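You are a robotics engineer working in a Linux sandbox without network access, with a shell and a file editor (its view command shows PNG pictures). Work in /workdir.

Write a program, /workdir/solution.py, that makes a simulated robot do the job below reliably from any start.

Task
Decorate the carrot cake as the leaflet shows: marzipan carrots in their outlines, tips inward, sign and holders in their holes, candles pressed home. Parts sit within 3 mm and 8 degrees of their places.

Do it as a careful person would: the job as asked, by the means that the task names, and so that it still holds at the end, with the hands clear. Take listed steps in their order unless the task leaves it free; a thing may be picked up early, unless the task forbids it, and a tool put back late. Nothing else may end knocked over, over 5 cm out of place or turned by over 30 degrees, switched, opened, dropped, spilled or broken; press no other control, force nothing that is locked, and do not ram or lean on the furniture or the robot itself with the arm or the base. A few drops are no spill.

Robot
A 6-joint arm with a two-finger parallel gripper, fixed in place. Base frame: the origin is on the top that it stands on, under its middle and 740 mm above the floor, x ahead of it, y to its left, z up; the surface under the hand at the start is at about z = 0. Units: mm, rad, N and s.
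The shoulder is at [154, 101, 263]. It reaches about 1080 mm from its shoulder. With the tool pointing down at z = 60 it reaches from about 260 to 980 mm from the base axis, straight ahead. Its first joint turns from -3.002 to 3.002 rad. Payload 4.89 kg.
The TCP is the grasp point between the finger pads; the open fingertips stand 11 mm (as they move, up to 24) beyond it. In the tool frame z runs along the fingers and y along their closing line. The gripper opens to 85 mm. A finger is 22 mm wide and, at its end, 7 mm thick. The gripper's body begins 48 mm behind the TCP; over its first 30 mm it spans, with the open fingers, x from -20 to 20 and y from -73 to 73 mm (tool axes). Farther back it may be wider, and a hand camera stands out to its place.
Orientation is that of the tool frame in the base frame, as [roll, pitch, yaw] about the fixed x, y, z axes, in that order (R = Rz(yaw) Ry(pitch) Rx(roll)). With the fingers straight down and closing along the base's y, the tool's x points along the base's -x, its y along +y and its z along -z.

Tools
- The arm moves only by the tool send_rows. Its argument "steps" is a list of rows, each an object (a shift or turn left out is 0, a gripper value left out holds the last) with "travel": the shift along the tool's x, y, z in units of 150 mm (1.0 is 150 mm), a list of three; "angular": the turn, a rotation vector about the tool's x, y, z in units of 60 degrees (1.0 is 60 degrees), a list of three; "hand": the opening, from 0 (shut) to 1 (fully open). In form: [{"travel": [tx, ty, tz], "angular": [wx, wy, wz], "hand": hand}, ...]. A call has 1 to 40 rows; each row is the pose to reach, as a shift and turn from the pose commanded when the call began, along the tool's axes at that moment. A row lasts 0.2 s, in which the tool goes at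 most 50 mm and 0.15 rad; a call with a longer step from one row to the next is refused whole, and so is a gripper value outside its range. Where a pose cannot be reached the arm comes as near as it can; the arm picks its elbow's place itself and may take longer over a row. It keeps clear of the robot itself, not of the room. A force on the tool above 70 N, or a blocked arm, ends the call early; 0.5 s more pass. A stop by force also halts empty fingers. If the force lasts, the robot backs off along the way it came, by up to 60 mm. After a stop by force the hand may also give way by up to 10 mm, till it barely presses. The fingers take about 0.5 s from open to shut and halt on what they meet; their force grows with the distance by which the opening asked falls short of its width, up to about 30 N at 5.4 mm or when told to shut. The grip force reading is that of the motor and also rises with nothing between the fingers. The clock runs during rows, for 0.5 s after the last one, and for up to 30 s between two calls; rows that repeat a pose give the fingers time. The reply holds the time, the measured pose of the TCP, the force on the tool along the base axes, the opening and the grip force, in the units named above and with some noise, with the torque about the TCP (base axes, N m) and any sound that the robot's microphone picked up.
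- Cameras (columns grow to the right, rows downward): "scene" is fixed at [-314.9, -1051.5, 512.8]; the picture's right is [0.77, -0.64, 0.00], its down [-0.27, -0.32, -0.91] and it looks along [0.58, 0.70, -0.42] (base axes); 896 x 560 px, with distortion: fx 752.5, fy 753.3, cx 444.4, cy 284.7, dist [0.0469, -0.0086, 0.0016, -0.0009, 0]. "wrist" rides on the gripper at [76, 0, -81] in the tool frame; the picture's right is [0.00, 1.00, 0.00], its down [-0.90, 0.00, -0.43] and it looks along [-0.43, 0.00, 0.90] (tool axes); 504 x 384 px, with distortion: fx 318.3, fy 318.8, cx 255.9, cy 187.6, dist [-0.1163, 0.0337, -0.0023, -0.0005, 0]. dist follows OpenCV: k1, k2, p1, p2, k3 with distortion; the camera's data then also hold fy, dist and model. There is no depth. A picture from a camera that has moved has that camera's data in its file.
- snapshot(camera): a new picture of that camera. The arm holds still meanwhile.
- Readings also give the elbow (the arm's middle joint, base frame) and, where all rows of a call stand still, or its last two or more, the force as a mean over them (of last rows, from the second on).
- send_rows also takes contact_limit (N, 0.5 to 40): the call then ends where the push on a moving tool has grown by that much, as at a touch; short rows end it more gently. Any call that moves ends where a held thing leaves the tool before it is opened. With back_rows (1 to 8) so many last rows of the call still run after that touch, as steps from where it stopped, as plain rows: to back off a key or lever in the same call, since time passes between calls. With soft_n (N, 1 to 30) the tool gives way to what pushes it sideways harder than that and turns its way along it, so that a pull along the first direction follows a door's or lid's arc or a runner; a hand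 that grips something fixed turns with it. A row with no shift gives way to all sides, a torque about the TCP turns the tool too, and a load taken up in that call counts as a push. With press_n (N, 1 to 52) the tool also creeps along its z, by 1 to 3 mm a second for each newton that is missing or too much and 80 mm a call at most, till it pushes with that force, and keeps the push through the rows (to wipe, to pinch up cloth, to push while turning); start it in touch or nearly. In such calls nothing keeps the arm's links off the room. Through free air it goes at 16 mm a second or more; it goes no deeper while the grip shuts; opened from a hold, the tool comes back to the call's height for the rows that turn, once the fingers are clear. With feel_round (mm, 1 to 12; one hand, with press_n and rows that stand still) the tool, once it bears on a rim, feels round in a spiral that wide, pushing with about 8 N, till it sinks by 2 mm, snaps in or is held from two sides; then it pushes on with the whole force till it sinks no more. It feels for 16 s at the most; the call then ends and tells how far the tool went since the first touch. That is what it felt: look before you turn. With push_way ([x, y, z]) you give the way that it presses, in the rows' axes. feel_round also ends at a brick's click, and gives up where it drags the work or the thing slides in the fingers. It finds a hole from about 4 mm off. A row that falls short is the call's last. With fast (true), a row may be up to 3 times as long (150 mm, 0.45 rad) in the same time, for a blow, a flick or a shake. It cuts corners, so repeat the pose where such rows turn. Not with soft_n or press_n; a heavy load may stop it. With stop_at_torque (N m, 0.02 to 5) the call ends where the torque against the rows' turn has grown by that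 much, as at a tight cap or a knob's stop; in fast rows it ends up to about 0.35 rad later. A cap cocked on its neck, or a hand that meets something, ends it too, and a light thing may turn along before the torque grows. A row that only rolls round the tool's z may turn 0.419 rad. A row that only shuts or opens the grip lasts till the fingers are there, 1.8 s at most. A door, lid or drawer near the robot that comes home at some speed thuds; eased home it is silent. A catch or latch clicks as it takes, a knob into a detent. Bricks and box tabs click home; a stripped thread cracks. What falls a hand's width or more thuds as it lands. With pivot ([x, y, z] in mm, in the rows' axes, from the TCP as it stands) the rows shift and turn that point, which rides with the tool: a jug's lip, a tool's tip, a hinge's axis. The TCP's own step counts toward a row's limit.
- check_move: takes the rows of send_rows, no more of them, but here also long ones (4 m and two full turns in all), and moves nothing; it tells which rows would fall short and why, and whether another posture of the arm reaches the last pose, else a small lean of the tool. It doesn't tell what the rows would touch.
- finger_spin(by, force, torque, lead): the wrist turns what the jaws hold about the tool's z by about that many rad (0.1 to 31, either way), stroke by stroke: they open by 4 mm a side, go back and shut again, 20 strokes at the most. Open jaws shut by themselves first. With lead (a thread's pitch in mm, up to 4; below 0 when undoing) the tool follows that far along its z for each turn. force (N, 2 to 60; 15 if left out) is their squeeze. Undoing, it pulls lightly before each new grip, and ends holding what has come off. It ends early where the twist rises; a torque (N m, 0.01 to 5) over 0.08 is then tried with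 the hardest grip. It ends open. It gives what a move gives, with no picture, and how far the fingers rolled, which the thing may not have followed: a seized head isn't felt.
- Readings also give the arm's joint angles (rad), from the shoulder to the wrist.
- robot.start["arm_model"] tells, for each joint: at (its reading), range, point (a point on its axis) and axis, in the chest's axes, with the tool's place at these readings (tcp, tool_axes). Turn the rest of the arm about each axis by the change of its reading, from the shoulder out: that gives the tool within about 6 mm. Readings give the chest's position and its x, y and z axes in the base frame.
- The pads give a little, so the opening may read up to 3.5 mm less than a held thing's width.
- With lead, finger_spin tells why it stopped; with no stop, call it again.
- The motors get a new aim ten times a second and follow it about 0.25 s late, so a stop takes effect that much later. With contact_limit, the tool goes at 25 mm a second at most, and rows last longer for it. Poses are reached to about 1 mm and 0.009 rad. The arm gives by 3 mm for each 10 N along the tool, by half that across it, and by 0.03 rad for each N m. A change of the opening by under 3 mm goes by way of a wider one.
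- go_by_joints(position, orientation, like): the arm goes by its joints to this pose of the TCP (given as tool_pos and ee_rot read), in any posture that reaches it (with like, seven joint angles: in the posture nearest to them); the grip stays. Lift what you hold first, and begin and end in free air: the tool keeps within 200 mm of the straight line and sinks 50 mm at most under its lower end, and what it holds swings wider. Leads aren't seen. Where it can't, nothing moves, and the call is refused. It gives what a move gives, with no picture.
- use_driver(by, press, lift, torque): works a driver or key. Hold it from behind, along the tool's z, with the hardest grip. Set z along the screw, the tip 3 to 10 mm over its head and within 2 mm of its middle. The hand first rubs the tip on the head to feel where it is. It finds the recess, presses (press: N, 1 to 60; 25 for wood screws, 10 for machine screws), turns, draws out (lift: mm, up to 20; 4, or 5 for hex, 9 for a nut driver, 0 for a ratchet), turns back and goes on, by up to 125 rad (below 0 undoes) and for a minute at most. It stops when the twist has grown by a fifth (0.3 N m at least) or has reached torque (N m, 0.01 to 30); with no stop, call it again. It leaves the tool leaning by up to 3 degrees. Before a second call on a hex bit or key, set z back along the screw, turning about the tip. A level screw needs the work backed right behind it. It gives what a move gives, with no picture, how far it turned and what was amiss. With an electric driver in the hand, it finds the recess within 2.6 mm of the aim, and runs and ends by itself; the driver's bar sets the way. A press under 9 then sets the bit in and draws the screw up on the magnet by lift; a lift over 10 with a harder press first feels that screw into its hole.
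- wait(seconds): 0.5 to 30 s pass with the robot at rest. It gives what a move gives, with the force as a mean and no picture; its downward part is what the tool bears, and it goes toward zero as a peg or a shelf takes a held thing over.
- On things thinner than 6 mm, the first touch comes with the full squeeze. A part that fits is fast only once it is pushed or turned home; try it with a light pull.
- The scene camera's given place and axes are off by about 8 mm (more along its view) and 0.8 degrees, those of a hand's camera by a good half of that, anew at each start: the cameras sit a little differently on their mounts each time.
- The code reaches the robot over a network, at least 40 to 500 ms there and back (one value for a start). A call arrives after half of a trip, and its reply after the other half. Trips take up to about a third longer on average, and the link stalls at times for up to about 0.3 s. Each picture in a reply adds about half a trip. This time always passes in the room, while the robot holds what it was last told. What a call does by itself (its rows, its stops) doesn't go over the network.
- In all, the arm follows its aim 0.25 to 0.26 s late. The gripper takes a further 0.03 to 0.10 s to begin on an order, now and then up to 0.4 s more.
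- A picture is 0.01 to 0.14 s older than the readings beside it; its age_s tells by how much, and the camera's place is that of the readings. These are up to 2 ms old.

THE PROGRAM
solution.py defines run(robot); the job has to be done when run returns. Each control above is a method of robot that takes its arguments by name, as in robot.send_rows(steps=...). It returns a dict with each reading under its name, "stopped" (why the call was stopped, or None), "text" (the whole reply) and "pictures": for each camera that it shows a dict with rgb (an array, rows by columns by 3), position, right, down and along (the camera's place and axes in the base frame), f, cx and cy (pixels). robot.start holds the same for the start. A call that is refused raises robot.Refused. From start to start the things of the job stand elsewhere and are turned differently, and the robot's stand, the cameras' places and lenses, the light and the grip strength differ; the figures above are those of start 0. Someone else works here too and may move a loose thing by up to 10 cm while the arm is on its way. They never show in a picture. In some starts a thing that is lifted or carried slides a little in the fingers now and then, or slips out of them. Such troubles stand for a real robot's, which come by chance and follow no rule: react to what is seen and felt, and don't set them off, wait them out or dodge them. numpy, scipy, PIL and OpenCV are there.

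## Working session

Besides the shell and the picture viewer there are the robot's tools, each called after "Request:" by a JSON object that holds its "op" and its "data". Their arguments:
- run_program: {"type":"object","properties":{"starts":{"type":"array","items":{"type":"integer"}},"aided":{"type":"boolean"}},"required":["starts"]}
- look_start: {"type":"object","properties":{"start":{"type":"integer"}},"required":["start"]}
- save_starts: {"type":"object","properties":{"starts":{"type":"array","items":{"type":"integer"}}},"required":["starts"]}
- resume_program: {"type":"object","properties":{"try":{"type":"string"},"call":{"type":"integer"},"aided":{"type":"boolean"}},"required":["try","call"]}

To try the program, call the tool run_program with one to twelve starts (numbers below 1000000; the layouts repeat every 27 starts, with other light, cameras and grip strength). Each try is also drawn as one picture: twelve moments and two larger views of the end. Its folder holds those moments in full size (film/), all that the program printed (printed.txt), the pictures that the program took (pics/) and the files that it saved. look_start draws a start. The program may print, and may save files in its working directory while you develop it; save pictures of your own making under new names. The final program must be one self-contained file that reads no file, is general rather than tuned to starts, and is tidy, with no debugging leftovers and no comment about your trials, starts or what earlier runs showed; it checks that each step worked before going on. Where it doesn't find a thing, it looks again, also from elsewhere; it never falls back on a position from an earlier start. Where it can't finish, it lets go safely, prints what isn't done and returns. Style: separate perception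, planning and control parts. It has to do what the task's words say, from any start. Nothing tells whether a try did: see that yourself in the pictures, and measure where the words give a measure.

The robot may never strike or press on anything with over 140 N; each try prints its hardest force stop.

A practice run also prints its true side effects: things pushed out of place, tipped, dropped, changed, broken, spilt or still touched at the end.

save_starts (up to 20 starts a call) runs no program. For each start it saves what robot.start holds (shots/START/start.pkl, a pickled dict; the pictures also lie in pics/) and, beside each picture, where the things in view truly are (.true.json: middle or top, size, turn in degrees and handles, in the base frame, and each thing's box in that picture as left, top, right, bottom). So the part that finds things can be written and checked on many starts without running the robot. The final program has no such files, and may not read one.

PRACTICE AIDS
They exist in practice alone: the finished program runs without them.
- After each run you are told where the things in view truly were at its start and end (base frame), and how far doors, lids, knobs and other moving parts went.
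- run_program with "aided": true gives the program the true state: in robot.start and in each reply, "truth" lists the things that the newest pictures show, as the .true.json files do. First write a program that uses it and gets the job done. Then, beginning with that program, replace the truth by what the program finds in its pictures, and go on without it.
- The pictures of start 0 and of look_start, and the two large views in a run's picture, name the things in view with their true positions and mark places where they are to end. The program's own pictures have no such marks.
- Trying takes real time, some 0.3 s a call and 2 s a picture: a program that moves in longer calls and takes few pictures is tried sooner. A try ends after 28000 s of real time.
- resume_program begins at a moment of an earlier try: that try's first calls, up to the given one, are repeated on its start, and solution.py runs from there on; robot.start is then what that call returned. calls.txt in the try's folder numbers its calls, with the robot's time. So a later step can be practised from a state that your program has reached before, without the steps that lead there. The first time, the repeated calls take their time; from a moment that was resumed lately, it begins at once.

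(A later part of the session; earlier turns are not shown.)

Request:
{"op": "run_program", "data": {"starts": [1000,1001,1002,1003,1004,1005,1006,1007,1008,1009,1010,1011]}}

```text
start 1000: the program ran to its end; ended at 1273 s after 796 calls; force stops 0; side effects: none; picture: runs/038_start1000/film.png
truly, at the start (base frame, mm): carrot cake middle [262.0, -470.0, 46.0], turned -90.0 degrees; candle holder middle [164.0, -283.0, 19.0], turned 89.0 degrees; candle holder middle [65.0, -415.0, 17.0], turned 1.0 degrees; candle holder middle [59.0, -658.0, 17.0], turned -32.0 degrees; candle holder middle [183.0, -730.0, 8.0], turned 38.0 degrees; marzipan carrot middle [100.0, -535.0, 13.0], turned -7.0 degrees; marzipan carrot middle [294.0, -179.0, 7.0], turned -131.0 degrees; marzipan carrot middle [309.0, -276.0, 17.0], turned -134.0 degrees; birthday sign middle [359.0, -290.0, 48.0], turned -90.0 degrees; birthday candle middle [157.0, -680.0, 41.0], turned 90.0 degrees; birthday candle middle [212.0, -680.0, 41.0], turned 90.0 degrees; birthday candle middle [267.0, -680.0, 41.0], turned 90.0 degrees; birthday candle middle [322.0, -680.0, 41.0], turned 90.0 degrees; cake board middle [262.0, -470.0, 16.0], turned -90.0 degrees
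truly, at the end (base frame, mm): carrot cake middle [262.0, -470.0, 46.0], turned -90.0 degrees; candle holder middle [224.0, -508.0, 77.0], turned 134.0 degrees; candle holder middle [300.0, -432.0, 77.0], turned -78.0 degrees; candle holder middle [224.0, -431.0, 77.0], turned -96.0 degrees; candle holder middle [300.0, -508.0, 77.0], turned 109.0 degrees; marzipan carrot middle [262.0, -426.0, 85.0], turned 89.0 degrees; marzipan carrot middle [262.0, -514.0, 85.0], turned -90.0 degrees; marzipan carrot middle [217.0, -470.0, 85.0], turned -180.0 degrees; birthday sign middle [327.0, -470.0, 92.0], turned -90.0 degrees; birthday candle middle [224.0, -431.0, 115.0], turned 103.0 degrees; birthday candle middle [224.0, -508.0, 115.0], turned 90.0 degrees; birthday candle middle [300.0, -432.0, 115.0], turned 104.0 degrees; birthday candle middle [300.0, -508.0, 115.0], turned 90.0 degrees; cake board middle [262.0, -470.0, 16.0], turned -90.0 degrees; leaflet middle [522.0, -470.0, 133.0], turned -90.0 degrees
Trying again: the fingers did not get hold of the carrot.
The cake is decorated.

start 1001: the program ran to its end; ended at 1064 s after 763 calls; force stops 0; side effects: none; picture: runs/038_start1001/film.png
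truly, at the start (base frame, mm): carrot cake middle [266.0, -412.0, 46.0], turned 12.0 degrees; candle holder middle [339.0, -701.0, 17.0], turned 180.0 degrees; candle holder middle [152.0, -462.0, 17.0], turned -58.0 degrees; candle holder middle [451.0, -560.0, 18.0], turned 168.0 degrees; candle holder middle [434.0, -456.0, 18.0], turned -84.0 degrees; marzipan carrot middle [186.0, -214.0, 17.0], turned 172.0 degrees; marzipan carrot middle [396.0, -138.0, 7.0], turned -5.0 degrees; marzipan carrot middle [301.0, -214.0, 17.0], turned 47.0 degrees; birthday sign middle [409.0, -240.0, 48.0], turned -90.0 degrees; birthday candle middle [207.0, -630.0, 41.0], turned 90.0 degrees; birthday candle middle [262.0, -630.0, 41.0], turned 90.0 degrees; birthday candle middle [317.0, -630.0, 41.0], turned 90.0 degrees; birthday candle middle [372.0, -630.0, 41.0], turned 90.0 degrees; cake board middle [312.0, -420.0, 16.0], turned -90.0 degrees
truly, at the end (base frame, mm): carrot cake middle [266.0, -412.0, 46.0], turned 12.0 degrees; candle holder middle [221.0, -382.0, 77.0], turned 174.0 degrees; candle holder middle [237.0, -457.0, 77.0], turned -78.0 degrees; candle holder middle [296.0, -366.0, 77.0], turned -170.0 degrees; candle holder middle [312.0, -442.0, 77.0], turned -135.0 degrees; marzipan carrot middle [222.0, -421.0, 85.0], turned -168.0 degrees; marzipan carrot middle [275.0, -456.0, 85.0], turned -79.0 degrees; marzipan carrot middle [310.0, -402.0, 85.0], turned 10.0 degrees; birthday sign middle [254.0, -350.0, 92.0], turned 12.0 degrees; birthday candle middle [221.0, -382.0, 115.0], turned 104.0 degrees; birthday candle middle [237.0, -457.0, 115.0], turned 86.0 degrees; birthday candle middle [296.0, -366.0, 115.0], turned 100.0 degrees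; birthday candle middle [312.0, -442.0, 115.0], turned 86.0 degrees; cake board middle [312.0, -420.0, 16.0], turned -90.0 degrees; leaflet middle [572.0, -420.0, 133.0], turned -90.0 degrees
Trying again: a move ended early: stopped in row 5: the held thing left the tool; the commanded pose is now the measured one.
The cake is decorated.

start 1002: the program ran to its end; ended at 781 s after 589 calls; force stops 0; side effects: none; picture: runs/038_start1002/film.png
truly, at the start (base frame, mm): carrot cake middle [534.0, -142.0, 46.0], turned -43.0 degrees; candle holder middle [560.0, -400.0, 12.0], turned -54.0 degrees; candle holder middle [763.0, -195.0, 18.0], turned 41.0 degrees; candle holder middle [715.0, -206.0, 18.0], turned -123.0 degrees; candle holder middle [697.0, -312.0, 8.0], turned 132.0 degrees; marzipan carrot middle [378.0, -268.0, 7.0], turned 143.0 degrees; marzipan carrot middle [257.0, -197.0, 7.0], turned 32.0 degrees; marzipan carrot middle [334.0, -20.0, 17.0], turned 80.0 degrees; birthday sign middle [459.0, 48.0, 48.0], turned -45.0 degrees; birthday candle middle [592.0, -370.0, 41.0], turned 135.0 degrees; birthday candle middle [631.0, -331.0, 41.0], turned 135.0 degrees; birthday candle middle [670.0, -292.0, 41.0], turned 135.0 degrees; birthday candle middle [709.0, -253.0, 41.0], turned 135.0 degrees; cake board middle [518.0, -147.0, 16.0], turned -45.0 degrees; leaflet middle [672.0, 70.0, 133.0], turned -45.0 degrees
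truly, at the end (base frame, mm): carrot cake middle [534.0, -142.0, 46.0], turned -43.0 degrees; candle holder middle [536.0, -196.0, 77.0], turned 170.0 degrees; candle holder middle [531.0, -88.0, 77.0], turned -131.0 degrees; candle holder middle [588.0, -140.0, 77.0], turned 35.0 degrees; candle holder middle [480.0, -144.0, 77.0], turned 176.0 degrees; marzipan carrot middle [501.0, -112.0, 85.0], turned 137.0 degrees; marzipan carrot middle [503.0, -175.0, 85.0], turned -133.0 degrees; marzipan carrot middle [567.0, -172.0, 85.0], turned -43.0 degrees; birthday sign middle [578.0, -94.0, 92.0], turned -43.0 degrees; birthday candle middle [480.0, -144.0, 115.0], turned 138.0 degrees; birthday candle middle [536.0, -196.0, 115.0], turned 136.0 degrees; birthday candle middle [531.0, -88.0, 115.0], turned 138.0 degrees; birthday candle middle [588.0, -140.0, 115.0], turned 152.0 degrees; cake board middle [518.0, -147.0, 16.0], turned -45.0 degrees; leaflet middle [672.0, 70.0, 133.0], turned -45.0 degrees
The cake is decorated.

start 1003: the program ran to its end; ended at 910 s after 608 calls; force stops 0; side effects: none; picture: runs/038_start1003/film.png
truly, at the start (base frame, mm): carrot cake middle [517.0, -172.0, 46.0], turned -41.0 degrees; candle holder middle [675.0, -401.0, 17.0], turned -164.0 degrees; candle holder middle [756.0, -280.0, 8.0], turned 110.0 degrees; candle holder middle [265.0, -214.0, 8.0], turned 27.0 degrees; candle holder middle [526.0, -389.0, 17.0], turned -60.0 degrees; marzipan carrot middle [413.0, -304.0, 7.0], turned 91.0 degrees; marzipan carrot middle [365.0, 13.0, 17.0], turned -175.0 degrees; marzipan carrot middle [354.0, 104.0, 7.0], turned -114.0 degrees; birthday sign middle [459.0, 48.0, 48.0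], turned -45.0 degrees; birthday candle middle [592.0, -370.0, 41.0], turned 135.0 degrees; birthday candle middle [631.0, -331.0, 41.0], turned 135.0 degrees; birthday candle middle [670.0, -292.0, 41.0], turned 135.0 degrees; birthday candle middle [709.0, -253.0, 41.0], turned 135.0 degrees; cake board middle [518.0, -147.0, 16.0], turned -45.0 degrees; leaflet middle [701.0, 37.0, 133.0], turned -45.0 degrees
truly, at the end (base frame, mm): carrot cake middle [517.0, -172.0, 46.0], turned -41.0 degrees; candle holder middle [571.0, -168.0, 77.0], turned -160.0 degrees; candle holder middle [513.0, -118.0, 77.0], turned 156.0 degrees; candle holder middle [463.0, -177.0, 77.0], turned -100.0 degrees; candle holder middle [521.0, -225.0, 77.0], turned -127.0 degrees; marzipan carrot middle [482.0, -143.0, 85.0], turned 139.0 degrees; marzipan carrot middle [487.0, -205.0, 85.0], turned -130.0 degrees; marzipan carrot middle [551.0, -201.0, 85.0], turned -40.0 degrees; birthday sign middle [558.0, -123.0, 92.0], turned -40.0 degrees; birthday candle middle [521.0, -225.0, 115.0], turned 141.0 degrees; birthday candle middle [513.0, -118.0, 115.0], turned 154.0 degrees; birthday candle middle [571.0, -168.0, 115.0], turned 138.0 degrees; birthday candle middle [463.0, -177.0, 115.0], turned 123.0 degrees; cake board middle [518.0, -147.0, 16.0], turned -45.0 degrees; leaflet middle [701.0, 37.0, 133.0], turned -45.0 degrees
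Trying again: the carrot is no longer where it was.
The cake is decorated.

start 1004: the program ran to its end; ended at 947 s after 691 calls; force stops 0; side effects: none; picture: runs/038_start1004/film.png
truly, at the start (base frame, mm): carrot cake middle [312.0, -420.0, 46.0], turned -90.0 degrees; candle holder middle [383.0, -799.0, 8.0], turned -152.0 degrees; candle holder middle [153.0, -564.0, 8.0], turned -7.0 degrees; candle holder middle [101.0, -544.0, 8.0], turned 125.0 degrees; candle holder middle [263.0, -532.0, 18.0], turned 1.0 degrees; marzipan carrot middle [320.0, -178.0, 13.0], turned 138.0 degrees; marzipan carrot middle [401.0, -102.0, 7.0], turned 165.0 degrees; marzipan carrot middle [171.0, -363.0, 17.0], turned -17.0 degrees; birthday sign middle [409.0, -240.0, 48.0], turned -90.0 degrees; birthday candle middle [207.0, -630.0, 41.0], turned 90.0 degrees; birthday candle middle [262.0, -630.0, 41.0], turned 90.0 degrees; birthday candle middle [317.0, -630.0, 41.0], turned 90.0 degrees; birthday candle middle [372.0, -630.0, 41.0], turned 90.0 degrees; leaflet middle [572.0, -420.0, 133.0], turned -90.0 degrees; cake board middle [312.0, -420.0, 16.0], turned -90.0 degrees
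truly, at the end (base frame, mm): carrot cake middle [312.0, -420.0, 46.0], turned -90.0 degrees; candle holder middle [351.0, -382.0, 77.0], turned -178.0 degrees; candle holder middle [274.0, -382.0, 77.0], turned 104.0 degrees; candle holder middle [350.0, -458.0, 77.0], turned -16.0 degrees; candle holder middle [274.0, -458.0, 77.0], turned -106.0 degrees; marzipan carrot middle [267.0, -420.0, 85.0], turned -180.0 degrees; marzipan carrot middle [313.0, -464.0, 85.0], turned -90.0 degrees; marzipan carrot middle [313.0, -375.0, 85.0], turned 90.0 degrees; birthday sign middle [377.0, -419.0, 92.0], turned -90.0 degrees; birthday candle middle [274.0, -382.0, 115.0], turned 105.0 degrees; birthday candle middle [274.0, -458.0, 115.0], turned 91.0 degrees; birthday candle middle [350.0, -458.0, 115.0], turned 107.0 degrees; birthday candle middle [351.0, -382.0, 115.0], turned 94.0 degrees; cake board middle [312.0, -420.0, 16.0], turned -90.0 degrees; leaflet middle [572.0, -420.0, 133.0], turned -90.0 degrees
Trying again: the fingers did not get hold of the holder.
The cake is decorated.

start 1005: the program ran to its end; ended at 1005 s after 752 calls; force stops 0; side effects: none; picture: runs/038_start1005/film.png
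truly, at the start (base frame, mm): carrot cake middle [262.0, -470.0, 46.0], turned -90.0 degrees; candle holder middle [94.0, -730.0, 8.0], turned -22.0 degrees; candle holder middle [383.0, -666.0, 18.0], turned 75.0 degrees; candle holder middle [310.0, -813.0, 17.0], turned -125.0 degrees; candle holder middle [124.0, -537.0, 18.0], turned 74.0 degrees; marzipan carrot middle [101.0, -423.0, 11.0], turned -126.0 degrees; marzipan carrot middle [171.0, -263.0, 17.0], turned -174.0 degrees; marzipan carrot middle [252.0, -301.0, 17.0], turned -115.0 degrees; birthday sign middle [359.0, -290.0, 48.0], turned -90.0 degrees; birthday candle middle [157.0, -680.0, 41.0], turned 90.0 degrees; birthday candle middle [212.0, -680.0, 41.0], turned 90.0 degrees; birthday candle middle [267.0, -680.0, 41.0], turned 90.0 degrees; birthday candle middle [322.0, -680.0, 41.0], turned 90.0 degrees; leaflet middle [525.0, -468.0, 133.0], turned -89.0 degrees; cake board middle [262.0, -470.0, 16.0], turned -90.0 degrees
truly, at the end (base frame, mm): carrot cake middle [262.0, -470.0, 46.0], turned -90.0 degrees; candle holder middle [224.0, -432.0, 77.0], turned 75.0 degrees; candle holder middle [300.0, -432.0, 77.0], turned -149.0 degrees; candle holder middle [301.0, -508.0, 77.0], turned 74.0 degrees; candle holder middle [224.0, -508.0, 77.0], turned 145.0 degrees; marzipan carrot middle [261.0, -514.0, 85.0], turned -90.0 degrees; marzipan carrot middle [263.0, -426.0, 85.0], turned 90.0 degrees; marzipan carrot middle [218.0, -469.0, 85.0], turned -178.0 degrees; birthday sign middle [327.0, -470.0, 92.0], turned -90.0 degrees; birthday candle middle [224.0, -432.0, 115.0], turned 90.0 degrees; birthday candle middle [224.0, -508.0, 115.0], turned 91.0 degrees; birthday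 candle middle [301.0, -508.0, 115.0], turned 106.0 degrees; birthday candle middle [300.0, -432.0, 115.0], turned 91.0 degrees; cake board middle [262.0, -470.0, 16.0], turned -90.0 degrees; leaflet middle [525.0, -468.0, 133.0], turned -89.0 degrees
The cake is decorated.

start 1006: the program ran to its end; ended at 1135 s after 723 calls; force stops 0; side effects: none; picture: runs/038_start1006/film.png
truly, at the start (base frame, mm): carrot cake middle [518.0, -147.0, 46.0], turned -45.0 degrees; candle holder middle [778.0, -314.0, 17.0], turned -33.0 degrees; candle holder middle [579.0, -14.0, 18.0], turned 114.0 degrees; candle holder middle [756.0, -272.0, 8.0], turned -91.0 degrees; candle holder middle [709.0, -356.0, 17.0], turned -71.0 degrees; marzipan carrot middle [337.0, -225.0, 7.0], turned 138.0 degrees; marzipan carrot middle [291.0, -173.0, 7.0], turned -39.0 degrees; marzipan carrot middle [386.0, 50.0, 17.0], turned -175.0 degrees; birthday sign middle [459.0, 48.0, 48.0], turned -45.0 degrees; birthday candle middle [592.0, -370.0, 41.0], turned 135.0 degrees; birthday candle middle [631.0, -331.0, 41.0], turned 135.0 degrees; birthday candle middle [670.0, -292.0, 41.0], turned 135.0 degrees; birthday candle middle [709.0, -253.0, 41.0], turned 135.0 degrees; cake board middle [518.0, -147.0, 16.0], turned -45.0 degrees
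truly, at the end (base frame, mm): carrot cake middle [518.0, -147.0, 46.0], turned -45.0 degrees; candle holder middle [572.0, -147.0, 77.0], turned -37.0 degrees; candle holder middle [517.0, -201.0, 77.0], turned 157.0 degrees; candle holder middle [463.0, -148.0, 77.0], turned -132.0 degrees; candle holder middle [518.0, -93.0, 77.0], turned -87.0 degrees; marzipan carrot middle [486.0, -178.0, 85.0], turned -135.0 degrees; marzipan carrot middle [549.0, -178.0, 85.0], turned -46.0 degrees; marzipan carrot middle [486.0, -116.0, 85.0], turned 135.0 degrees; birthday sign middle [562.0, -103.0, 92.0], turned -45.0 degrees; birthday candle middle [463.0, -148.0, 115.0], turned 138.0 degrees; birthday candle middle [517.0, -201.0, 115.0], turned 134.0 degrees; birthday candle middle [572.0, -147.0, 115.0], turned 150.0 degrees; birthday candle middle [518.0, -93.0, 115.0], turned 151.0 degrees; cake board middle [518.0, -147.0, 16.0], turned -45.0 degrees; leaflet middle [701.0, 37.0, 133.0], turned -45.0 degrees
Trying again: the fingers did not get hold of the carrot.
The cake is decorated.

start 1007: the program ran to its end; ended at 1317 s after 802 calls; force stops 0; side effects: none; picture: runs/038_start1007/film.png
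truly, at the start (base frame, mm): carrot cake middle [485.0, -191.0, 46.0], turned 97.0 degrees; candle holder middle [404.0, -399.0, 18.0], turned 24.0 degrees; candle holder middle [254.0, -445.0, 19.0], turned -72.0 degrees; candle holder middle [197.0, -313.0, 17.0], turned 155.0 degrees; candle holder middle [161.0, -315.0, 8.0], turned -111.0 degrees; marzipan carrot middle [777.0, -400.0, 7.0], turned -73.0 degrees; marzipan carrot middle [660.0, -154.0, 7.0], turned 1.0 degrees; marzipan carrot middle [724.0, -240.0, 7.0], turned -92.0 degrees; birthday sign middle [660.0, -409.0, 48.0], turned -180.0 degrees; birthday candle middle [270.0, -207.0, 41.0], turned 0.0 degrees; birthday candle middle [270.0, -262.0, 41.0], turned 0.0 degrees; birthday candle middle [270.0, -317.0, 41.0], turned 0.0 degrees; birthday candle middle [270.0, -372.0, 41.0], turned 0.0 degrees; leaflet middle [480.0, -572.0, 133.0], turned 180.0 degrees; cake board middle [480.0, -312.0, 16.0], turned -180.0 degrees
truly, at the end (base frame, mm): carrot cake middle [485.0, -191.0, 46.0], turned 97.0 degrees; candle holder middle [519.0, -149.0, 77.0], turned -55.0 degrees; candle holder middle [442.0, -158.0, 77.0], turned -169.0 degrees; candle holder middle [451.0, -234.0, 77.0], turned 79.0 degrees; candle holder middle [528.0, -225.0, 77.0], turned 134.0 degrees; marzipan carrot middle [491.0, -236.0, 85.0], turned -84.0 degrees; marzipan carrot middle [529.0, -185.0, 85.0], turned 6.0 degrees; marzipan carrot middle [480.0, -147.0, 85.0], turned 96.0 degrees; birthday sign middle [421.0, -200.0, 92.0], turned 97.0 degrees; birthday candle middle [442.0, -158.0, 115.0], turned 22.0 degrees; birthday candle middle [451.0, -234.0, 115.0], turned 21.0 degrees; birthday candle middle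 [528.0, -225.0, 115.0], turned 35.0 degrees; birthday candle middle [519.0, -149.0, 115.0], turned 37.0 degrees; cake board middle [480.0, -312.0, 16.0], turned 180.0 degrees; leaflet middle [480.0, -572.0, 133.0], turned 180.0 degrees
The carrot has slid in the fingers.
A carrot is not in its place.
The cake is decorated.

start 1008: the program ran to its end; ended at 2007 s after 1123 calls; force stops 0; side effects: none; picture: runs/038_start1008/film.png
truly, at the start (base frame, mm): carrot cake middle [100.0, -450.0, 46.0], turned 7.0 degrees; candle holder middle [159.0, -639.0, 18.0], turned 79.0 degrees; candle holder middle [24.0, -579.0, 17.0], turned 33.0 degrees; candle holder middle [215.0, -707.0, 10.0], turned -25.0 degrees; candle holder middle [345.0, -316.0, 18.0], turned -161.0 degrees; marzipan carrot middle [62.0, -305.0, 17.0], turned -151.0 degrees; marzipan carrot middle [327.0, -485.0, 17.0], turned -133.0 degrees; marzipan carrot middle [262.0, -571.0, 17.0], turned 100.0 degrees; birthday sign middle [301.0, -282.0, 48.0], turned -89.0 degrees; birthday candle middle [108.0, -676.0, 41.0], turned 91.0 degrees; birthday candle middle [163.0, -675.0, 41.0], turned 91.0 degrees; birthday candle middle [218.0, -674.0, 41.0], turned 91.0 degrees; birthday candle middle [273.0, -673.0, 41.0], turned 91.0 degrees
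truly, at the end (base frame, mm): carrot cake middle [100.0, -450.0, 46.0], turned 7.0 degrees; candle holder middle [57.0, -417.0, 77.0], turned 169.0 degrees; candle holder middle [66.0, -493.0, 77.0], turned 128.0 degrees; candle holder middle [141.0, -484.0, 77.0], turned 160.0 degrees; candle holder middle [133.0, -408.0, 77.0], turned 176.0 degrees; marzipan carrot middle [57.0, -456.0, 85.0], turned -173.0 degrees; marzipan carrot middle [105.0, -494.0, 85.0], turned -84.0 degrees; marzipan carrot middle [144.0, -445.0, 85.0], turned 6.0 degrees; birthday sign middle [92.0, -386.0, 92.0], turned 7.0 degrees; birthday candle middle [57.0, -417.0, 115.0], turned 51.0 degrees; birthday candle middle [133.0, -408.0, 115.0], turned 64.0 degrees; birthday candle middle [141.0, -484.0, 115.0], turned 82.0 degrees; birthday candle middle [66.0, -493.0, 115.0], turned 81.0 degrees; cake board middle [208.0, -464.0, 16.0], turned -89.0 degrees; leaflet middle [472.0, -470.0, 133.0], turned -90.0 degrees
Trying again: a move ended early: stopped in row 37: the held thing left the tool; the commanded pose is now the measured one.
Trying again: a move ended early: stopped in row 4: the held thing left the tool; the commanded pose is now the measured one.
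Trying again: a move ended early: stopped in row 6: the held thing left the tool; the commanded pose is now the measured one.
A carrot is not in its place.
The cake is decorated.

start 1009: the program ran to its end; ended at 960 s after 593 calls; force stops 0; side effects: none; picture: runs/038_start1009/film.png
truly, at the start (base frame, mm): carrot cake middle [140.0, -344.0, 44.0], turned 98.0 degrees; candle holder middle [363.0, -636.0, 17.0], turned -29.0 degrees; candle holder middle [422.0, -581.0, 18.0], turned 151.0 degrees; candle holder middle [368.0, -427.0, 18.0], turned -180.0 degrees; candle holder middle [311.0, -312.0, 18.0], turned 0.0 degrees; marzipan carrot middle [422.0, -349.0, 17.0], turned 42.0 degrees; marzipan carrot middle [330.0, -467.0, 17.0], turned 115.0 degrees; marzipan carrot middle [390.0, -281.0, 17.0], turned -48.0 degrees; birthday sign middle [409.0, -190.0, 48.0], turned -90.0 degrees; birthday candle middle [207.0, -580.0, 41.0], turned 90.0 degrees; birthday candle middle [262.0, -580.0, 41.0], turned 90.0 degrees; birthday candle middle [317.0, -580.0, 41.0], turned 90.0 degrees; birthday candle middle [372.0, -580.0, 41.0], turned 90.0 degrees; cake board middle [312.0, -370.0, 16.0], turned -90.0 degrees; leaflet middle [572.0, -370.0, 133.0], turned -90.0 degrees
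truly, at the end (base frame, mm): carrot cake middle [140.0, -344.0, 44.0], turned 98.0 degrees; candle holder middle [169.0, -300.0, 78.0], turned -169.0 degrees; candle holder middle [93.0, -312.0, 70.0], turned -176.0 degrees; candle holder middle [104.0, -387.0, 71.0], turned 142.0 degrees; candle holder middle [179.0, -376.0, 79.0], turned -129.0 degrees; marzipan carrot middle [130.0, -300.0, 82.0], turned 98.0 degrees; marzipan carrot middle [178.0, -338.0, 87.0], turned 8.0 degrees; marzipan carrot middle [142.0, -388.0, 83.0], turned -83.0 degrees; birthday sign middle [70.0, -353.0, 83.0], turned 98.0 degrees; birthday candle middle [100.0, -387.0, 109.0], turned 56.0 degrees; birthday candle middle [89.0, -312.0, 108.0], turned 52.0 degrees; birthday candle middle [175.0, -376.0, 117.0], turned 67.0 degrees; birthday candle middle [165.0, -300.0, 116.0], turned 23.0 degrees; cake board middle [312.0, -370.0, 16.0], turned -90.0 degrees; leaflet middle [572.0, -370.0, 133.0], turned -90.0 degrees
The cake is decorated.

start 1010: the program ran to its end; ended at 539 s after 383 calls; force stops 0; side effects: none; picture: runs/038_start1010/film.png
truly, at the start (base frame, mm): carrot cake middle [447.0, -218.0, 46.0], turned -45.0 degrees; candle holder middle [284.0, -120.0, 19.0], turned -37.0 degrees; candle holder middle [537.0, -117.0, 18.0], turned 4.0 degrees; candle holder middle [705.0, -452.0, 8.0], turned 75.0 degrees; candle holder middle [317.0, -352.0, 17.0], turned -171.0 degrees; marzipan carrot middle [401.0, -423.0, 7.0], turned 2.0 degrees; marzipan carrot middle [342.0, -313.0, 17.0], turned 133.0 degrees; birthday sign middle [388.0, -22.0, 48.0], turned -45.0 degrees; birthday candle middle [521.0, -441.0, 41.0], turned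 135.0 degrees; birthday candle middle [560.0, -402.0, 41.0], turned 135.0 degrees; birthday candle middle [599.0, -363.0, 41.0], turned 135.0 degrees; birthday candle middle [638.0, -324.0, 41.0], turned 135.0 degrees
truly, at the end (base frame, mm): carrot cake middle [437.0, -257.0, 46.0], turned -37.0 degrees; candle holder middle [261.0, -181.0, 18.0], turned -29.0 degrees; candle holder middle [513.0, -145.0, 18.0], turned 11.0 degrees; candle holder middle [705.0, -452.0, 8.0], turned 75.0 degrees; candle holder middle [305.0, -377.0, 8.0], turned 174.0 degrees; marzipan carrot middle [473.0, -282.0, 85.0], turned -33.0 degrees; marzipan carrot middle [410.0, -293.0, 85.0], turned -127.0 degrees; marzipan carrot middle [279.0, -86.0, 17.0], turned 66.0 degrees; birthday sign middle [352.0, -71.0, 48.0], turned -37.0 degrees; birthday candle middle [539.0, -468.0, 41.0], turned 143.0 degrees; birthday candle middle [573.0, -425.0, 41.0], turned 143.0 degrees; birthday candle middle [606.0, -381.0, 41.0], turned 143.0 degrees; birthday candle middle [640.0, -337.0, 41.0], turned 143.0 degrees; leaflet middle [631.0, -34.0, 133.0], turned -45.0 degrees; cake board middle [436.0, -258.0, 16.0], turned -37.0 degrees
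A carrot is not in its place.
Trying again: the fingers did not get hold of the carrot.
Trying again: the camera cannot get there.
Trying again: the camera cannot get there.
Trying again: the camera cannot get there.
Trying again: the camera cannot get there.
Trying again: the camera cannot get there.
Trying again: the camera cannot get there.
Trying again: the camera cannot get there.
Trying again: the camera cannot get there.
Trying again: the camera cannot get there.
Trying again: the camera cannot get there.
Trying again: the camera cannot get there.
Trying again: the camera cannot get there.
Trying again: the camera cannot get there.
Trying again: the camera cannot get there.
Trying again: the camera cannot get there.
Trying again: the camera cannot get there.
Trying again: the camera cannot get there.
Trying again: the camera cannot get there.
Trying again: the camera cannot get there.
Trying again: the camera cannot get there.
Trying again: the camera cannot get there.
Trying again: the camera cannot get there.
Trying again: the camera cannot get there.
Trying again: the camera cannot get there.
Trying again: the camera cannot get there.
Trying again: the camera cannot get there.
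Trying again: the camera cannot get there.
Trying again: the camera cannot get there.
Trying again: the camera cannot get there.
Trying again: the camera cannot get there.
Stopped: it has taken too many tries. Not on the cake: carrot, holder, holder, holder, holder, sign, candle, candle, candle, candle.

start 1011: the program ran to its end; ended at 874 s after 602 calls; force stops 0; side effects: none; picture: runs/038_start1011/film.png
truly, at the start (base frame, mm): carrot cake middle [530.0, -138.0, 44.0], turned -170.0 degrees; candle holder middle [289.0, -123.0, 17.0], turned 48.0 degrees; candle holder middle [119.0, -392.0, 8.0], turned 116.0 degrees; candle holder middle [469.0, -309.0, 18.0], turned -128.0 degrees; candle holder middle [214.0, -377.0, 8.0], turned -170.0 degrees; marzipan carrot middle [780.0, -437.0, 7.0], turned -11.0 degrees; marzipan carrot middle [772.0, -201.0, 7.0], turned -139.0 degrees; marzipan carrot middle [588.0, -434.0, 17.0], turned 20.0 degrees; birthday sign middle [660.0, -409.0, 48.0], turned -180.0 degrees; birthday candle middle [270.0, -207.0, 41.0], turned 0.0 degrees; birthday candle middle [270.0, -262.0, 41.0], turned 0.0 degrees; birthday candle middle [270.0, -317.0, 41.0], turned 0.0 degrees; birthday candle middle [270.0, -372.0, 41.0], turned 0.0 degrees; leaflet middle [480.0, -572.0, 133.0], turned 180.0 degrees; cake board middle [480.0, -312.0, 16.0], turned -180.0 degrees
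truly, at the end (base frame, mm): carrot cake middle [530.0, -138.0, 44.0], turned -170.0 degrees; candle holder middle [575.0, -165.0, 77.0], turned 27.0 degrees; candle holder middle [486.0, -104.0, 71.0], turned 144.0 degrees; candle holder middle [500.0, -179.0, 79.0], turned 128.0 degrees; candle holder middle [560.0, -91.0, 70.0], turned 16.0 degrees; marzipan carrot middle [522.0, -91.0, 78.0], turned 101.0 degrees; marzipan carrot middle [486.0, -142.0, 83.0], turned -170.0 degrees; marzipan carrot middle [574.0, -126.0, 81.0], turned 10.0 degrees; birthday sign middle [542.0, -195.0, 96.0], turned -170.0 degrees; birthday candle middle [500.0, -175.0, 117.0], turned 43.0 degrees; birthday candle middle [575.0, -161.0, 116.0], turned 71.0 degrees; birthday candle middle [486.0, -100.0, 109.0], turned 43.0 degrees; birthday candle middle [560.0, -87.0, 108.0], turned 57.0 degrees; cake board middle [480.0, -312.0, 16.0], turned 180.0 degrees
The cake is decorated.
```

```bash
cd /workdir && ls runs | tail -15 && ls runs/038_start1010 runs/038_start1010/film && cat runs/038_start1010/printed.txt | head -50 && wc -l runs/038_start1010/calls.txt && head -5 runs/038_start1010/calls.txt | cut -c1-250
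```

```text
037_start36
037_start7
037_start9
038_start1000
038_start1001
038_start1002
038_start1003
038_start1004
038_start1005
038_start1006
038_start1007
038_start1008
038_start1009
038_start1010
038_start1011
runs/038_start1010:
calls.txt
film
film.png
pics
printed.txt
solution.py

runs/038_start1010/film:
00_0s.png
01_26s.png
02_50s.png
03_80s.png
04_107s.png
05_135s.png
06_174s.png
07_221s.png
08_274s.png
09_361s.png
10_452s.png
11_539s.png
A carrot is not in its place.
Trying again: the fingers did not get hold of the carrot.
Trying again: the camera cannot get there.
Trying again: the camera cannot get there.
Trying again: the camera cannot get there.
Trying again: the camera cannot get there.
Trying again: the camera cannot get there.
Trying again: the camera cannot get there.
Trying again: the camera cannot get there.
Trying again: the camera cannot get there.
Trying again: the camera cannot get there.
Trying again: the camera cannot get there.
Trying again: the camera cannot get there.
Trying again: the camera cannot get there.
Trying again: the camera cannot get there.
Trying again: the camera cannot get there.
Trying again: the camera cannot get there.
Trying again: the camera cannot get there.
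Trying again: the camera cannot get there.
Trying again: the camera cannot get there.
Trying again: the camera cannot get there.
Trying again: the camera cannot get there.
Trying again: the camera cannot get there.
Trying again: the camera cannot get there.
Trying again: the camera cannot get there.
Trying again: the camera cannot get there.
Trying again: the camera cannot get there.
Trying again: the camera cannot get there.
Trying again: the camera cannot get there.
Trying again: the camera cannot get there.
Trying again: the camera cannot get there.
Trying again: the camera cannot get there.
Stopped: it has taken too many tries. Not on the cake: carrot, holder, holder, holder, holder, sign, candle, candle, candle, candle.
383 runs/038_start1010/calls.txt
1 2.0 s check_move
2 4.5 s send_rows
3 4.7 s snapshot
4 6.0 s check_move
5 7.9 s send_rows
```

```bash
cd /workdir && wc -l src/* && cat src/60_hands.py
```

```text
   182 src/00_head.py
    56 src/10_hand.py
    45 src/15_things.py
   168 src/16_kinds.py
   109 src/17_world.py
   204 src/20_view.py
   193 src/22_find.py
   285 src/24_parts.py
    75 src/30_plan_arm.py
   156 src/32_plan_path.py
   387 src/34_plan_grasp.py
   131 src/40_arm.py
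   346 src/50_scout.py
   317 src/60_hands.py
  2654 total


class Hands:
    """Takes things, and puts them on the cake or down on open ground."""

    # Where to feel for a hole; a thing that slides between the pads does so along the first axis.
    PROBES = [(0, 0), (2.2, 0), (-2.2, 0), (0, 1.8), (0, -1.8), *product((4.5, -4.5, 7, -7, 9.5, -9.5), [0])]

    def __init__(self, scout, grasps):
        self.scout, self.grasps, self.places = scout, grasps, grasps.places
        self.pilot, self.arm, self.world = scout.pilot, scout.arm, scout.world

    def pinch(self, part, pick, views):
        """Takes hold of a thing; tells False, without having touched it, if the arm cannot go all the way."""
        arm, pad = self.arm, fingertip(pick.grip.width) * Z
        tool, halfway, far = backed(part.pose @ pick.grasp, [0, STAND_OFF / 2, STAND_OFF])
        leaving = backed(shift(self.grasps.way_out(part)) @ tool, [0, 25, 50])
        over, *onward = pick.put.course(pick.held)
        laden = Hand(pick.grip.width, carry(pick.held, part.kind.skin))
        self.pilot.narrow(pick.opening)
        there = self.pilot.travel(far, [halfway, tool, *leaving])
        if not there or self.pilot.way_to(over, onward, laden, part) is None:
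            return False
        arm.open(pick.opening)
        self.scout.confirm(part, views)
        tool, far = backed(part.pose @ pick.grasp, [0, STAND_OFF])
        part.tried += (tool,)
        if not (self._come_in(tool, pad) and self._shut_on(pick.grip)):
            arm.open(pick.opening)
            arm.glide(far)
            raise Trouble(f"the fingers did not get hold of the {part.kind.name}")
        miss = carry(inverse(arm.pose) @ tool, pad) - pad
        self.world.parts.remove(part)
        self.world.held = replace(part, pose=shift(miss * [1, 0, 1]) @ pick.held)
        return True

    def shove(self, part, shove):
        """Shoves a thing with the shut fingers; tells False, without having moved, if the arm cannot go that way."""
        far = backed(shove.start, [STAND_OFF])[0]
        onward = [shove.start, *backed(shift(shove.stroke) @ shove.start, [0, STAND_OFF])]
        self.pilot.narrow(0)
        if not self.pilot.travel(far, then=onward):
            return False
        part.tried += (shove.start,)
        if self._come_in(shove.start, fingertip(0) * Z):
            (self._rub if shove.on_top else self._push)(shove)
            self.scout.expect(part, shift(shove.way) @ part.pose)
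        self._back_off()
        return True

    def _push(self, shove):
        for _ in range(4):
            left = shove.stroke - (self.arm.pose - shove.start)[:3, 3]
            if np.linalg.norm(left) < 5 or not self.arm.feel(left, 6.0, 2.5):
                break

    def _rub(self, shove):
        if self.arm.feel(-7 * Z, 1.5, 0.7):
            self.arm.rub(shove.stroke, 3.0)

    def _come_in(self, tool, point):
        """Comes along the tool's axis to a pose, and tells whether nothing was in the way."""
        near, far = backed(tool, [12, STAND_OFF])
        self.arm.glide(far)
        return self._reach(near, point, 5.0) and self._reach(tool, point, 2.0)

    def _reach(self, goal, point, stride):
        """Feels the way to a pose, and tells whether nothing was in the way."""
        if self.arm.feel(carry(goal, point) - carry(self.arm.pose, point), 4.0, stride):
            return gap(carry(goal, point), carry(self.arm.pose, point)) < 1.5
        self.arm.settle(goal, point)
        return True

    def _shut_on(self, grip):
        """Shuts the fingers, and tells whether they hold a thing of the right width without riding up on it."""
        before = self.arm.pose
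        self.arm.squeeze(grip.width)
        return self.arm.holding and -4 < self.arm.opening - grip.width < 3 and (self.arm.pose - before)[2, 3] < 2

    def lift(self, part):
        lifted = shift(self.grasps.way_out(part)) @ self.arm.pose
        self.arm.glide(lifted, 4.0)
        self.arm.glide(backed(lifted, [50])[0])

    def _puts(self, goals):
        puts = self.places.puts(self.world.held.pose, self.arm.opening, goals, self.arm.pose, self.world.solids())
        return islice(puts, 30)

    def _hover(self, puts):
        """Brings the held thing over the first of some puts that the arm can get to, and gives that."""
        for put in puts:
            over, *onward = put.course(self.world.held.pose)
            if self.pilot.travel(over, onward):
                self.arm.glide(over)
                return put
        raise Trouble(f"the hand cannot bring the {self.world.held.kind.name} there")

    def _let_go(self):
        """Opens the fingers, and gives the thing that they held."""
        self.arm.open(min(self.arm.opening + 1 + LET_GO, FULL_OPENING))
        part, self.world.held = self.world.held, None
        return part

    def _back_off(self):
        self.arm.glide(backed(self.arm.pose, [25])[0], 5.0)
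        self.arm.glide(backed(self.arm.pose, [STAND_OFF - 25])[0])

    def _push_in(self, way):
        """Pushes the held thing along a way into its hole, giving way to the hole's sides."""
        self.arm.heard = ""
        self.arm.feel(way, 8.0, soft_n=1.5)
        if self.world.held.kind is CANDLE and self.arm.holding and "snap" not in self.arm.heard:
            self.arm.feel(4 * unit(way), 14.0, soft_n=1.5)

    def _lower(self, put, probe):
        """Lowers the held thing into its seat, and tells whether it got there; if not, it lifts it again."""
        arm, held, up = self.arm, self.world.held, put.pose[:3, 2]
        foot = carry(held.pose, held.kind.skin[:, 2].min() * Z)
        beside = unit(np.cross(up, arm.pose[:3, 1]))
        tool = shift(probe[0] * beside + probe[1] * np.cross(up, beside)) @ put.pose @ inverse(held.pose)
        rise, over = max(held.kind.depth - put.drop, 0) + 6, arm.pose
        way, arm.heard = -(rise + (0.3 if put.drop else 2.5)) * up, ""
        free = self._reach(shift(rise * up) @ tool, foot, 4.0)
        if free and held.kind.depth:
            self._push_in(way)
        elif free:
            arm.feel(way, 3.0)
        if not arm.holding:
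            raise Trouble(f"the {held.kind.name} has left the fingers")
        short = (carry(arm.pose, foot) - carry(tool, foot)) @ up
        enough = 0.5 * (held.kind.depth - put.drop) - 1.4 if held.kind.depth else 7
        if "snap" in arm.heard if held.kind is CANDLE else short < enough:
            return True
        arm.glide(shift(max(rise - short, 3) * up) @ arm.pose, 4.0)
        arm.glide(over)
        return False

    def _leave_in(self, seat):
        self.world.put_in(self._let_go(), seat)
        self._back_off()

    def seat(self, put):
        """Puts the held thing into a free place on the cake, as planned unless something has moved."""
        held, puts, probes, tracked, slides = self.world.held, [put], list(self.PROBES), False, 0
        while probes and slides < 4:
            put = self._hover(chain(puts, self._puts(self.places.seats(held.kind))))
            view, puts = self.scout.view(), [put]
            by_feel = held.kind is SIGN and len(probes) > len(self.PROBES) - 3      # little of it shows in the hand
            seen = held.pose if by_feel else held_as_seen(view, held.kind, held.pose)
            if seen is not held.pose:
                print(f"The {held.kind.name} has slid in the fingers.")
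                held.pose, puts, probes, slides = seen, [], list(self.PROBES), slides + 1
            elif not tracked and not self.scout.cake_stayed(view):
                cake, tracked = self.world.cake, True
                self.scout.track_cake()
                puts = [put.moved(self.world.cake @ inverse(cake))] * bool(alike(cake, self.world.cake, 2, 2 * DEG))
            elif self._lower(put, probes.pop(0)):
                return self._leave_in(put.seat)
        raise Trouble(f"the {held.kind.name} does not go into its place")

    def press(self, seat):
        """Pushes the held thing, which stands in its hole already, home."""
        held, up = self.world.held, self.world.cake[:3, 2]
        proud = (carry(self.arm.pose, held.position) - carry(self.world.cake, held.kind.seats[seat][:3, 3])) @ up
        self._push_in(-(proud + 2.5) * up)
        self._leave_in(seat)

    def _bench_puts(self):
        held = self.world.held
        spots = self.places.open_ground(held.kind, self.arm.pose[:3, 3] * [1, 1, 0])
        yield from self._puts(self.places.benches(held.kind, self.arm.opening, inverse(held.pose), spots))

    def set_down(self, *planned):
        """Puts the held thing down on open ground."""
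        put = self._hover(chain(planned, self._bench_puts()))
        self.arm.feel((put.course(self.world.held.pose)[1] - self.arm.pose)[:3, 3], 2.5, 1.5)
        self._release()

    def _release(self):
        part = self._let_go()
        self._expect_below(part)
        self._back_off()

    def _expect_below(self, part):
        """Takes note that a thing has left the hand."""
        pose = self.arm.pose @ part.pose
        pose[2, 3] = self.world.ground(pose[:3, 3]) + 8
        self.scout.expect(part, pose)

    def recover(self):
        """Leaves the hand empty and clear of things after a mishap; gives the thing that it has dropped, if any."""
        for step in (self.pilot.get_clear, self.set_down, self.pilot.get_clear, self.set_down, self._drop_gently):
            with suppress(Trouble):
                if self.world.held and self.arm.holding:
                    step()
        dropped, self.world.held = self.world.held, None
        if dropped:
            self._expect_below(dropped)
        with suppress(Trouble):
            self.pilot.get_clear()
        return dropped

    def _drop_gently(self):
        self.arm.feel(-self.pilot.hand.lowest(self.arm.pose) * Z, 3.0, 3.0)
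        self._release()


# ======================================================================================
# The job
# ======================================================================================


class Job:
    """Fills the places on the cake, sort by sort."""

    MOST_STEPS_IN_VAIN = 30

    def __init__(self, robot):
        self.world = World()
        paths = Paths(Kinematics(robot.start), self.world)
        self.grasps = Grasps(Places(paths))
        self.scout = Scout(Pilot(Arm(robot), paths))
        self.hands = Hands(self.scout, self.grasps)
        self.overview = View(robot.start["pictures"]["scene"])
        self.checked, self.dropped = True, None

    def _pinch(self, part, views, picks):
        """The first of some picks by which the hand has taken a thing, or None."""
        return next((pick for pick in islice(picks, 30) if self.hands.pinch(part, pick, views)), None)

    def _to_cake(self, part, views, least_hold):
        seat = self.world.seat_under(part)
        pick = self._pinch(part, views, self.grasps.for_seats(part, least_hold))
        if pick:
            self.checked = False
            if seat is None:
                self.hands.lift(part)
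                self.hands.seat(pick.put)
            else:
                self.hands.press(seat)
        return bool(pick)

    def _to_open_ground(self, part, views, least_hold):
        pick = self._pinch(part, views, self.grasps.for_benches(part, least_hold))
        if pick:
            self.world.held.failures -= 1
            self.hands.lift(part)
            self.hands.set_down(pick.put)
        return bool(pick)

    def _roll(self, part):
        """Rolls a carrot that lies on its side or back, unless it is on the cake."""
        rolled = part.kind is CARROT and is_rolled(part.pose) and not self.world.on_cake(part)
        return rolled and self._shove(part, self.grasps.rolls(part))

    def _shove(self, part, shoves):
        return any(self.hands.shove(part, shove) for shove in shoves)

    def _advance(self, part, views):
        """Seats a thing, or moves it so that it can be seated later."""
        part.failures += 1
        self.checked &= not self.world.on_cake(part)
        if not (self._roll(part)
                or self._to_cake(part, views, FIRM)
                or self.grasps.lies_well(part) and self._to_cake(part, views, WEAK)
                or self._to_open_ground(part, views, FIRM)
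                or self._shove(part, self.grasps.shoves(part))
                or self._to_cake(part, views, WEAK)
                or self._to_open_ground(part, views, WEAK)
                or self._shove(part, self.grasps.drags(part))):
            part.tried = ()
            self.world.forget_unsure(part.position)
            raise Trouble(f"the hand cannot get at a {part.kind.name}")

    def _step(self):
        """Sees first to a thing that was dropped, then to checking the cake, then to the leaflet's next thing."""
        dropped, self.dropped = self.dropped, None
        if dropped:
            part, views = self.scout.find(dropped.kind, latest=True)
            if self.world.on_cake(part):
                self._advance(part, views)
        elif not self.checked:
            self.scout.inspect()
            self.checked = True
        else:
            self._advance(*self.scout.find(self.world.lacking()[0]))

    def work(self):
        self.scout.get_bearings(self.overview)
        for kind in (CARROT, HOLDER):
            self.scout.search(kind, len(kind.seats))
        fewest, steps_in_vain = len(self.world.lacking()), 0
        while self.world.lacking() or not self.checked:
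            try:
                self._step()
            except Trouble as trouble:
                print(f"Trying again: {trouble}.")
                self.checked &= self.world.held is None
                self.dropped = self.hands.recover()
                with suppress(Trouble):
                    self.scout.track_board()
            steps_in_vain += 1
            if self.checked and len(self.world.lacking()) < fewest:
                fewest, steps_in_vain = len(self.world.lacking()), 0
            if steps_in_vain > self.MOST_STEPS_IN_VAIN:
                raise Trouble("it has taken too many tries")


def run(robot):
    job = Job(robot)
    try:
        job.work()
        print("The cake is decorated.")
    except (Trouble, Missing) as trouble:
        job.hands.recover()
        left = ", ".join(kind.name for kind in job.world.lacking())
        print(f"Stopped: {trouble}. Not on the cake: {left or 'nothing, but the last check is missing'}.")
```

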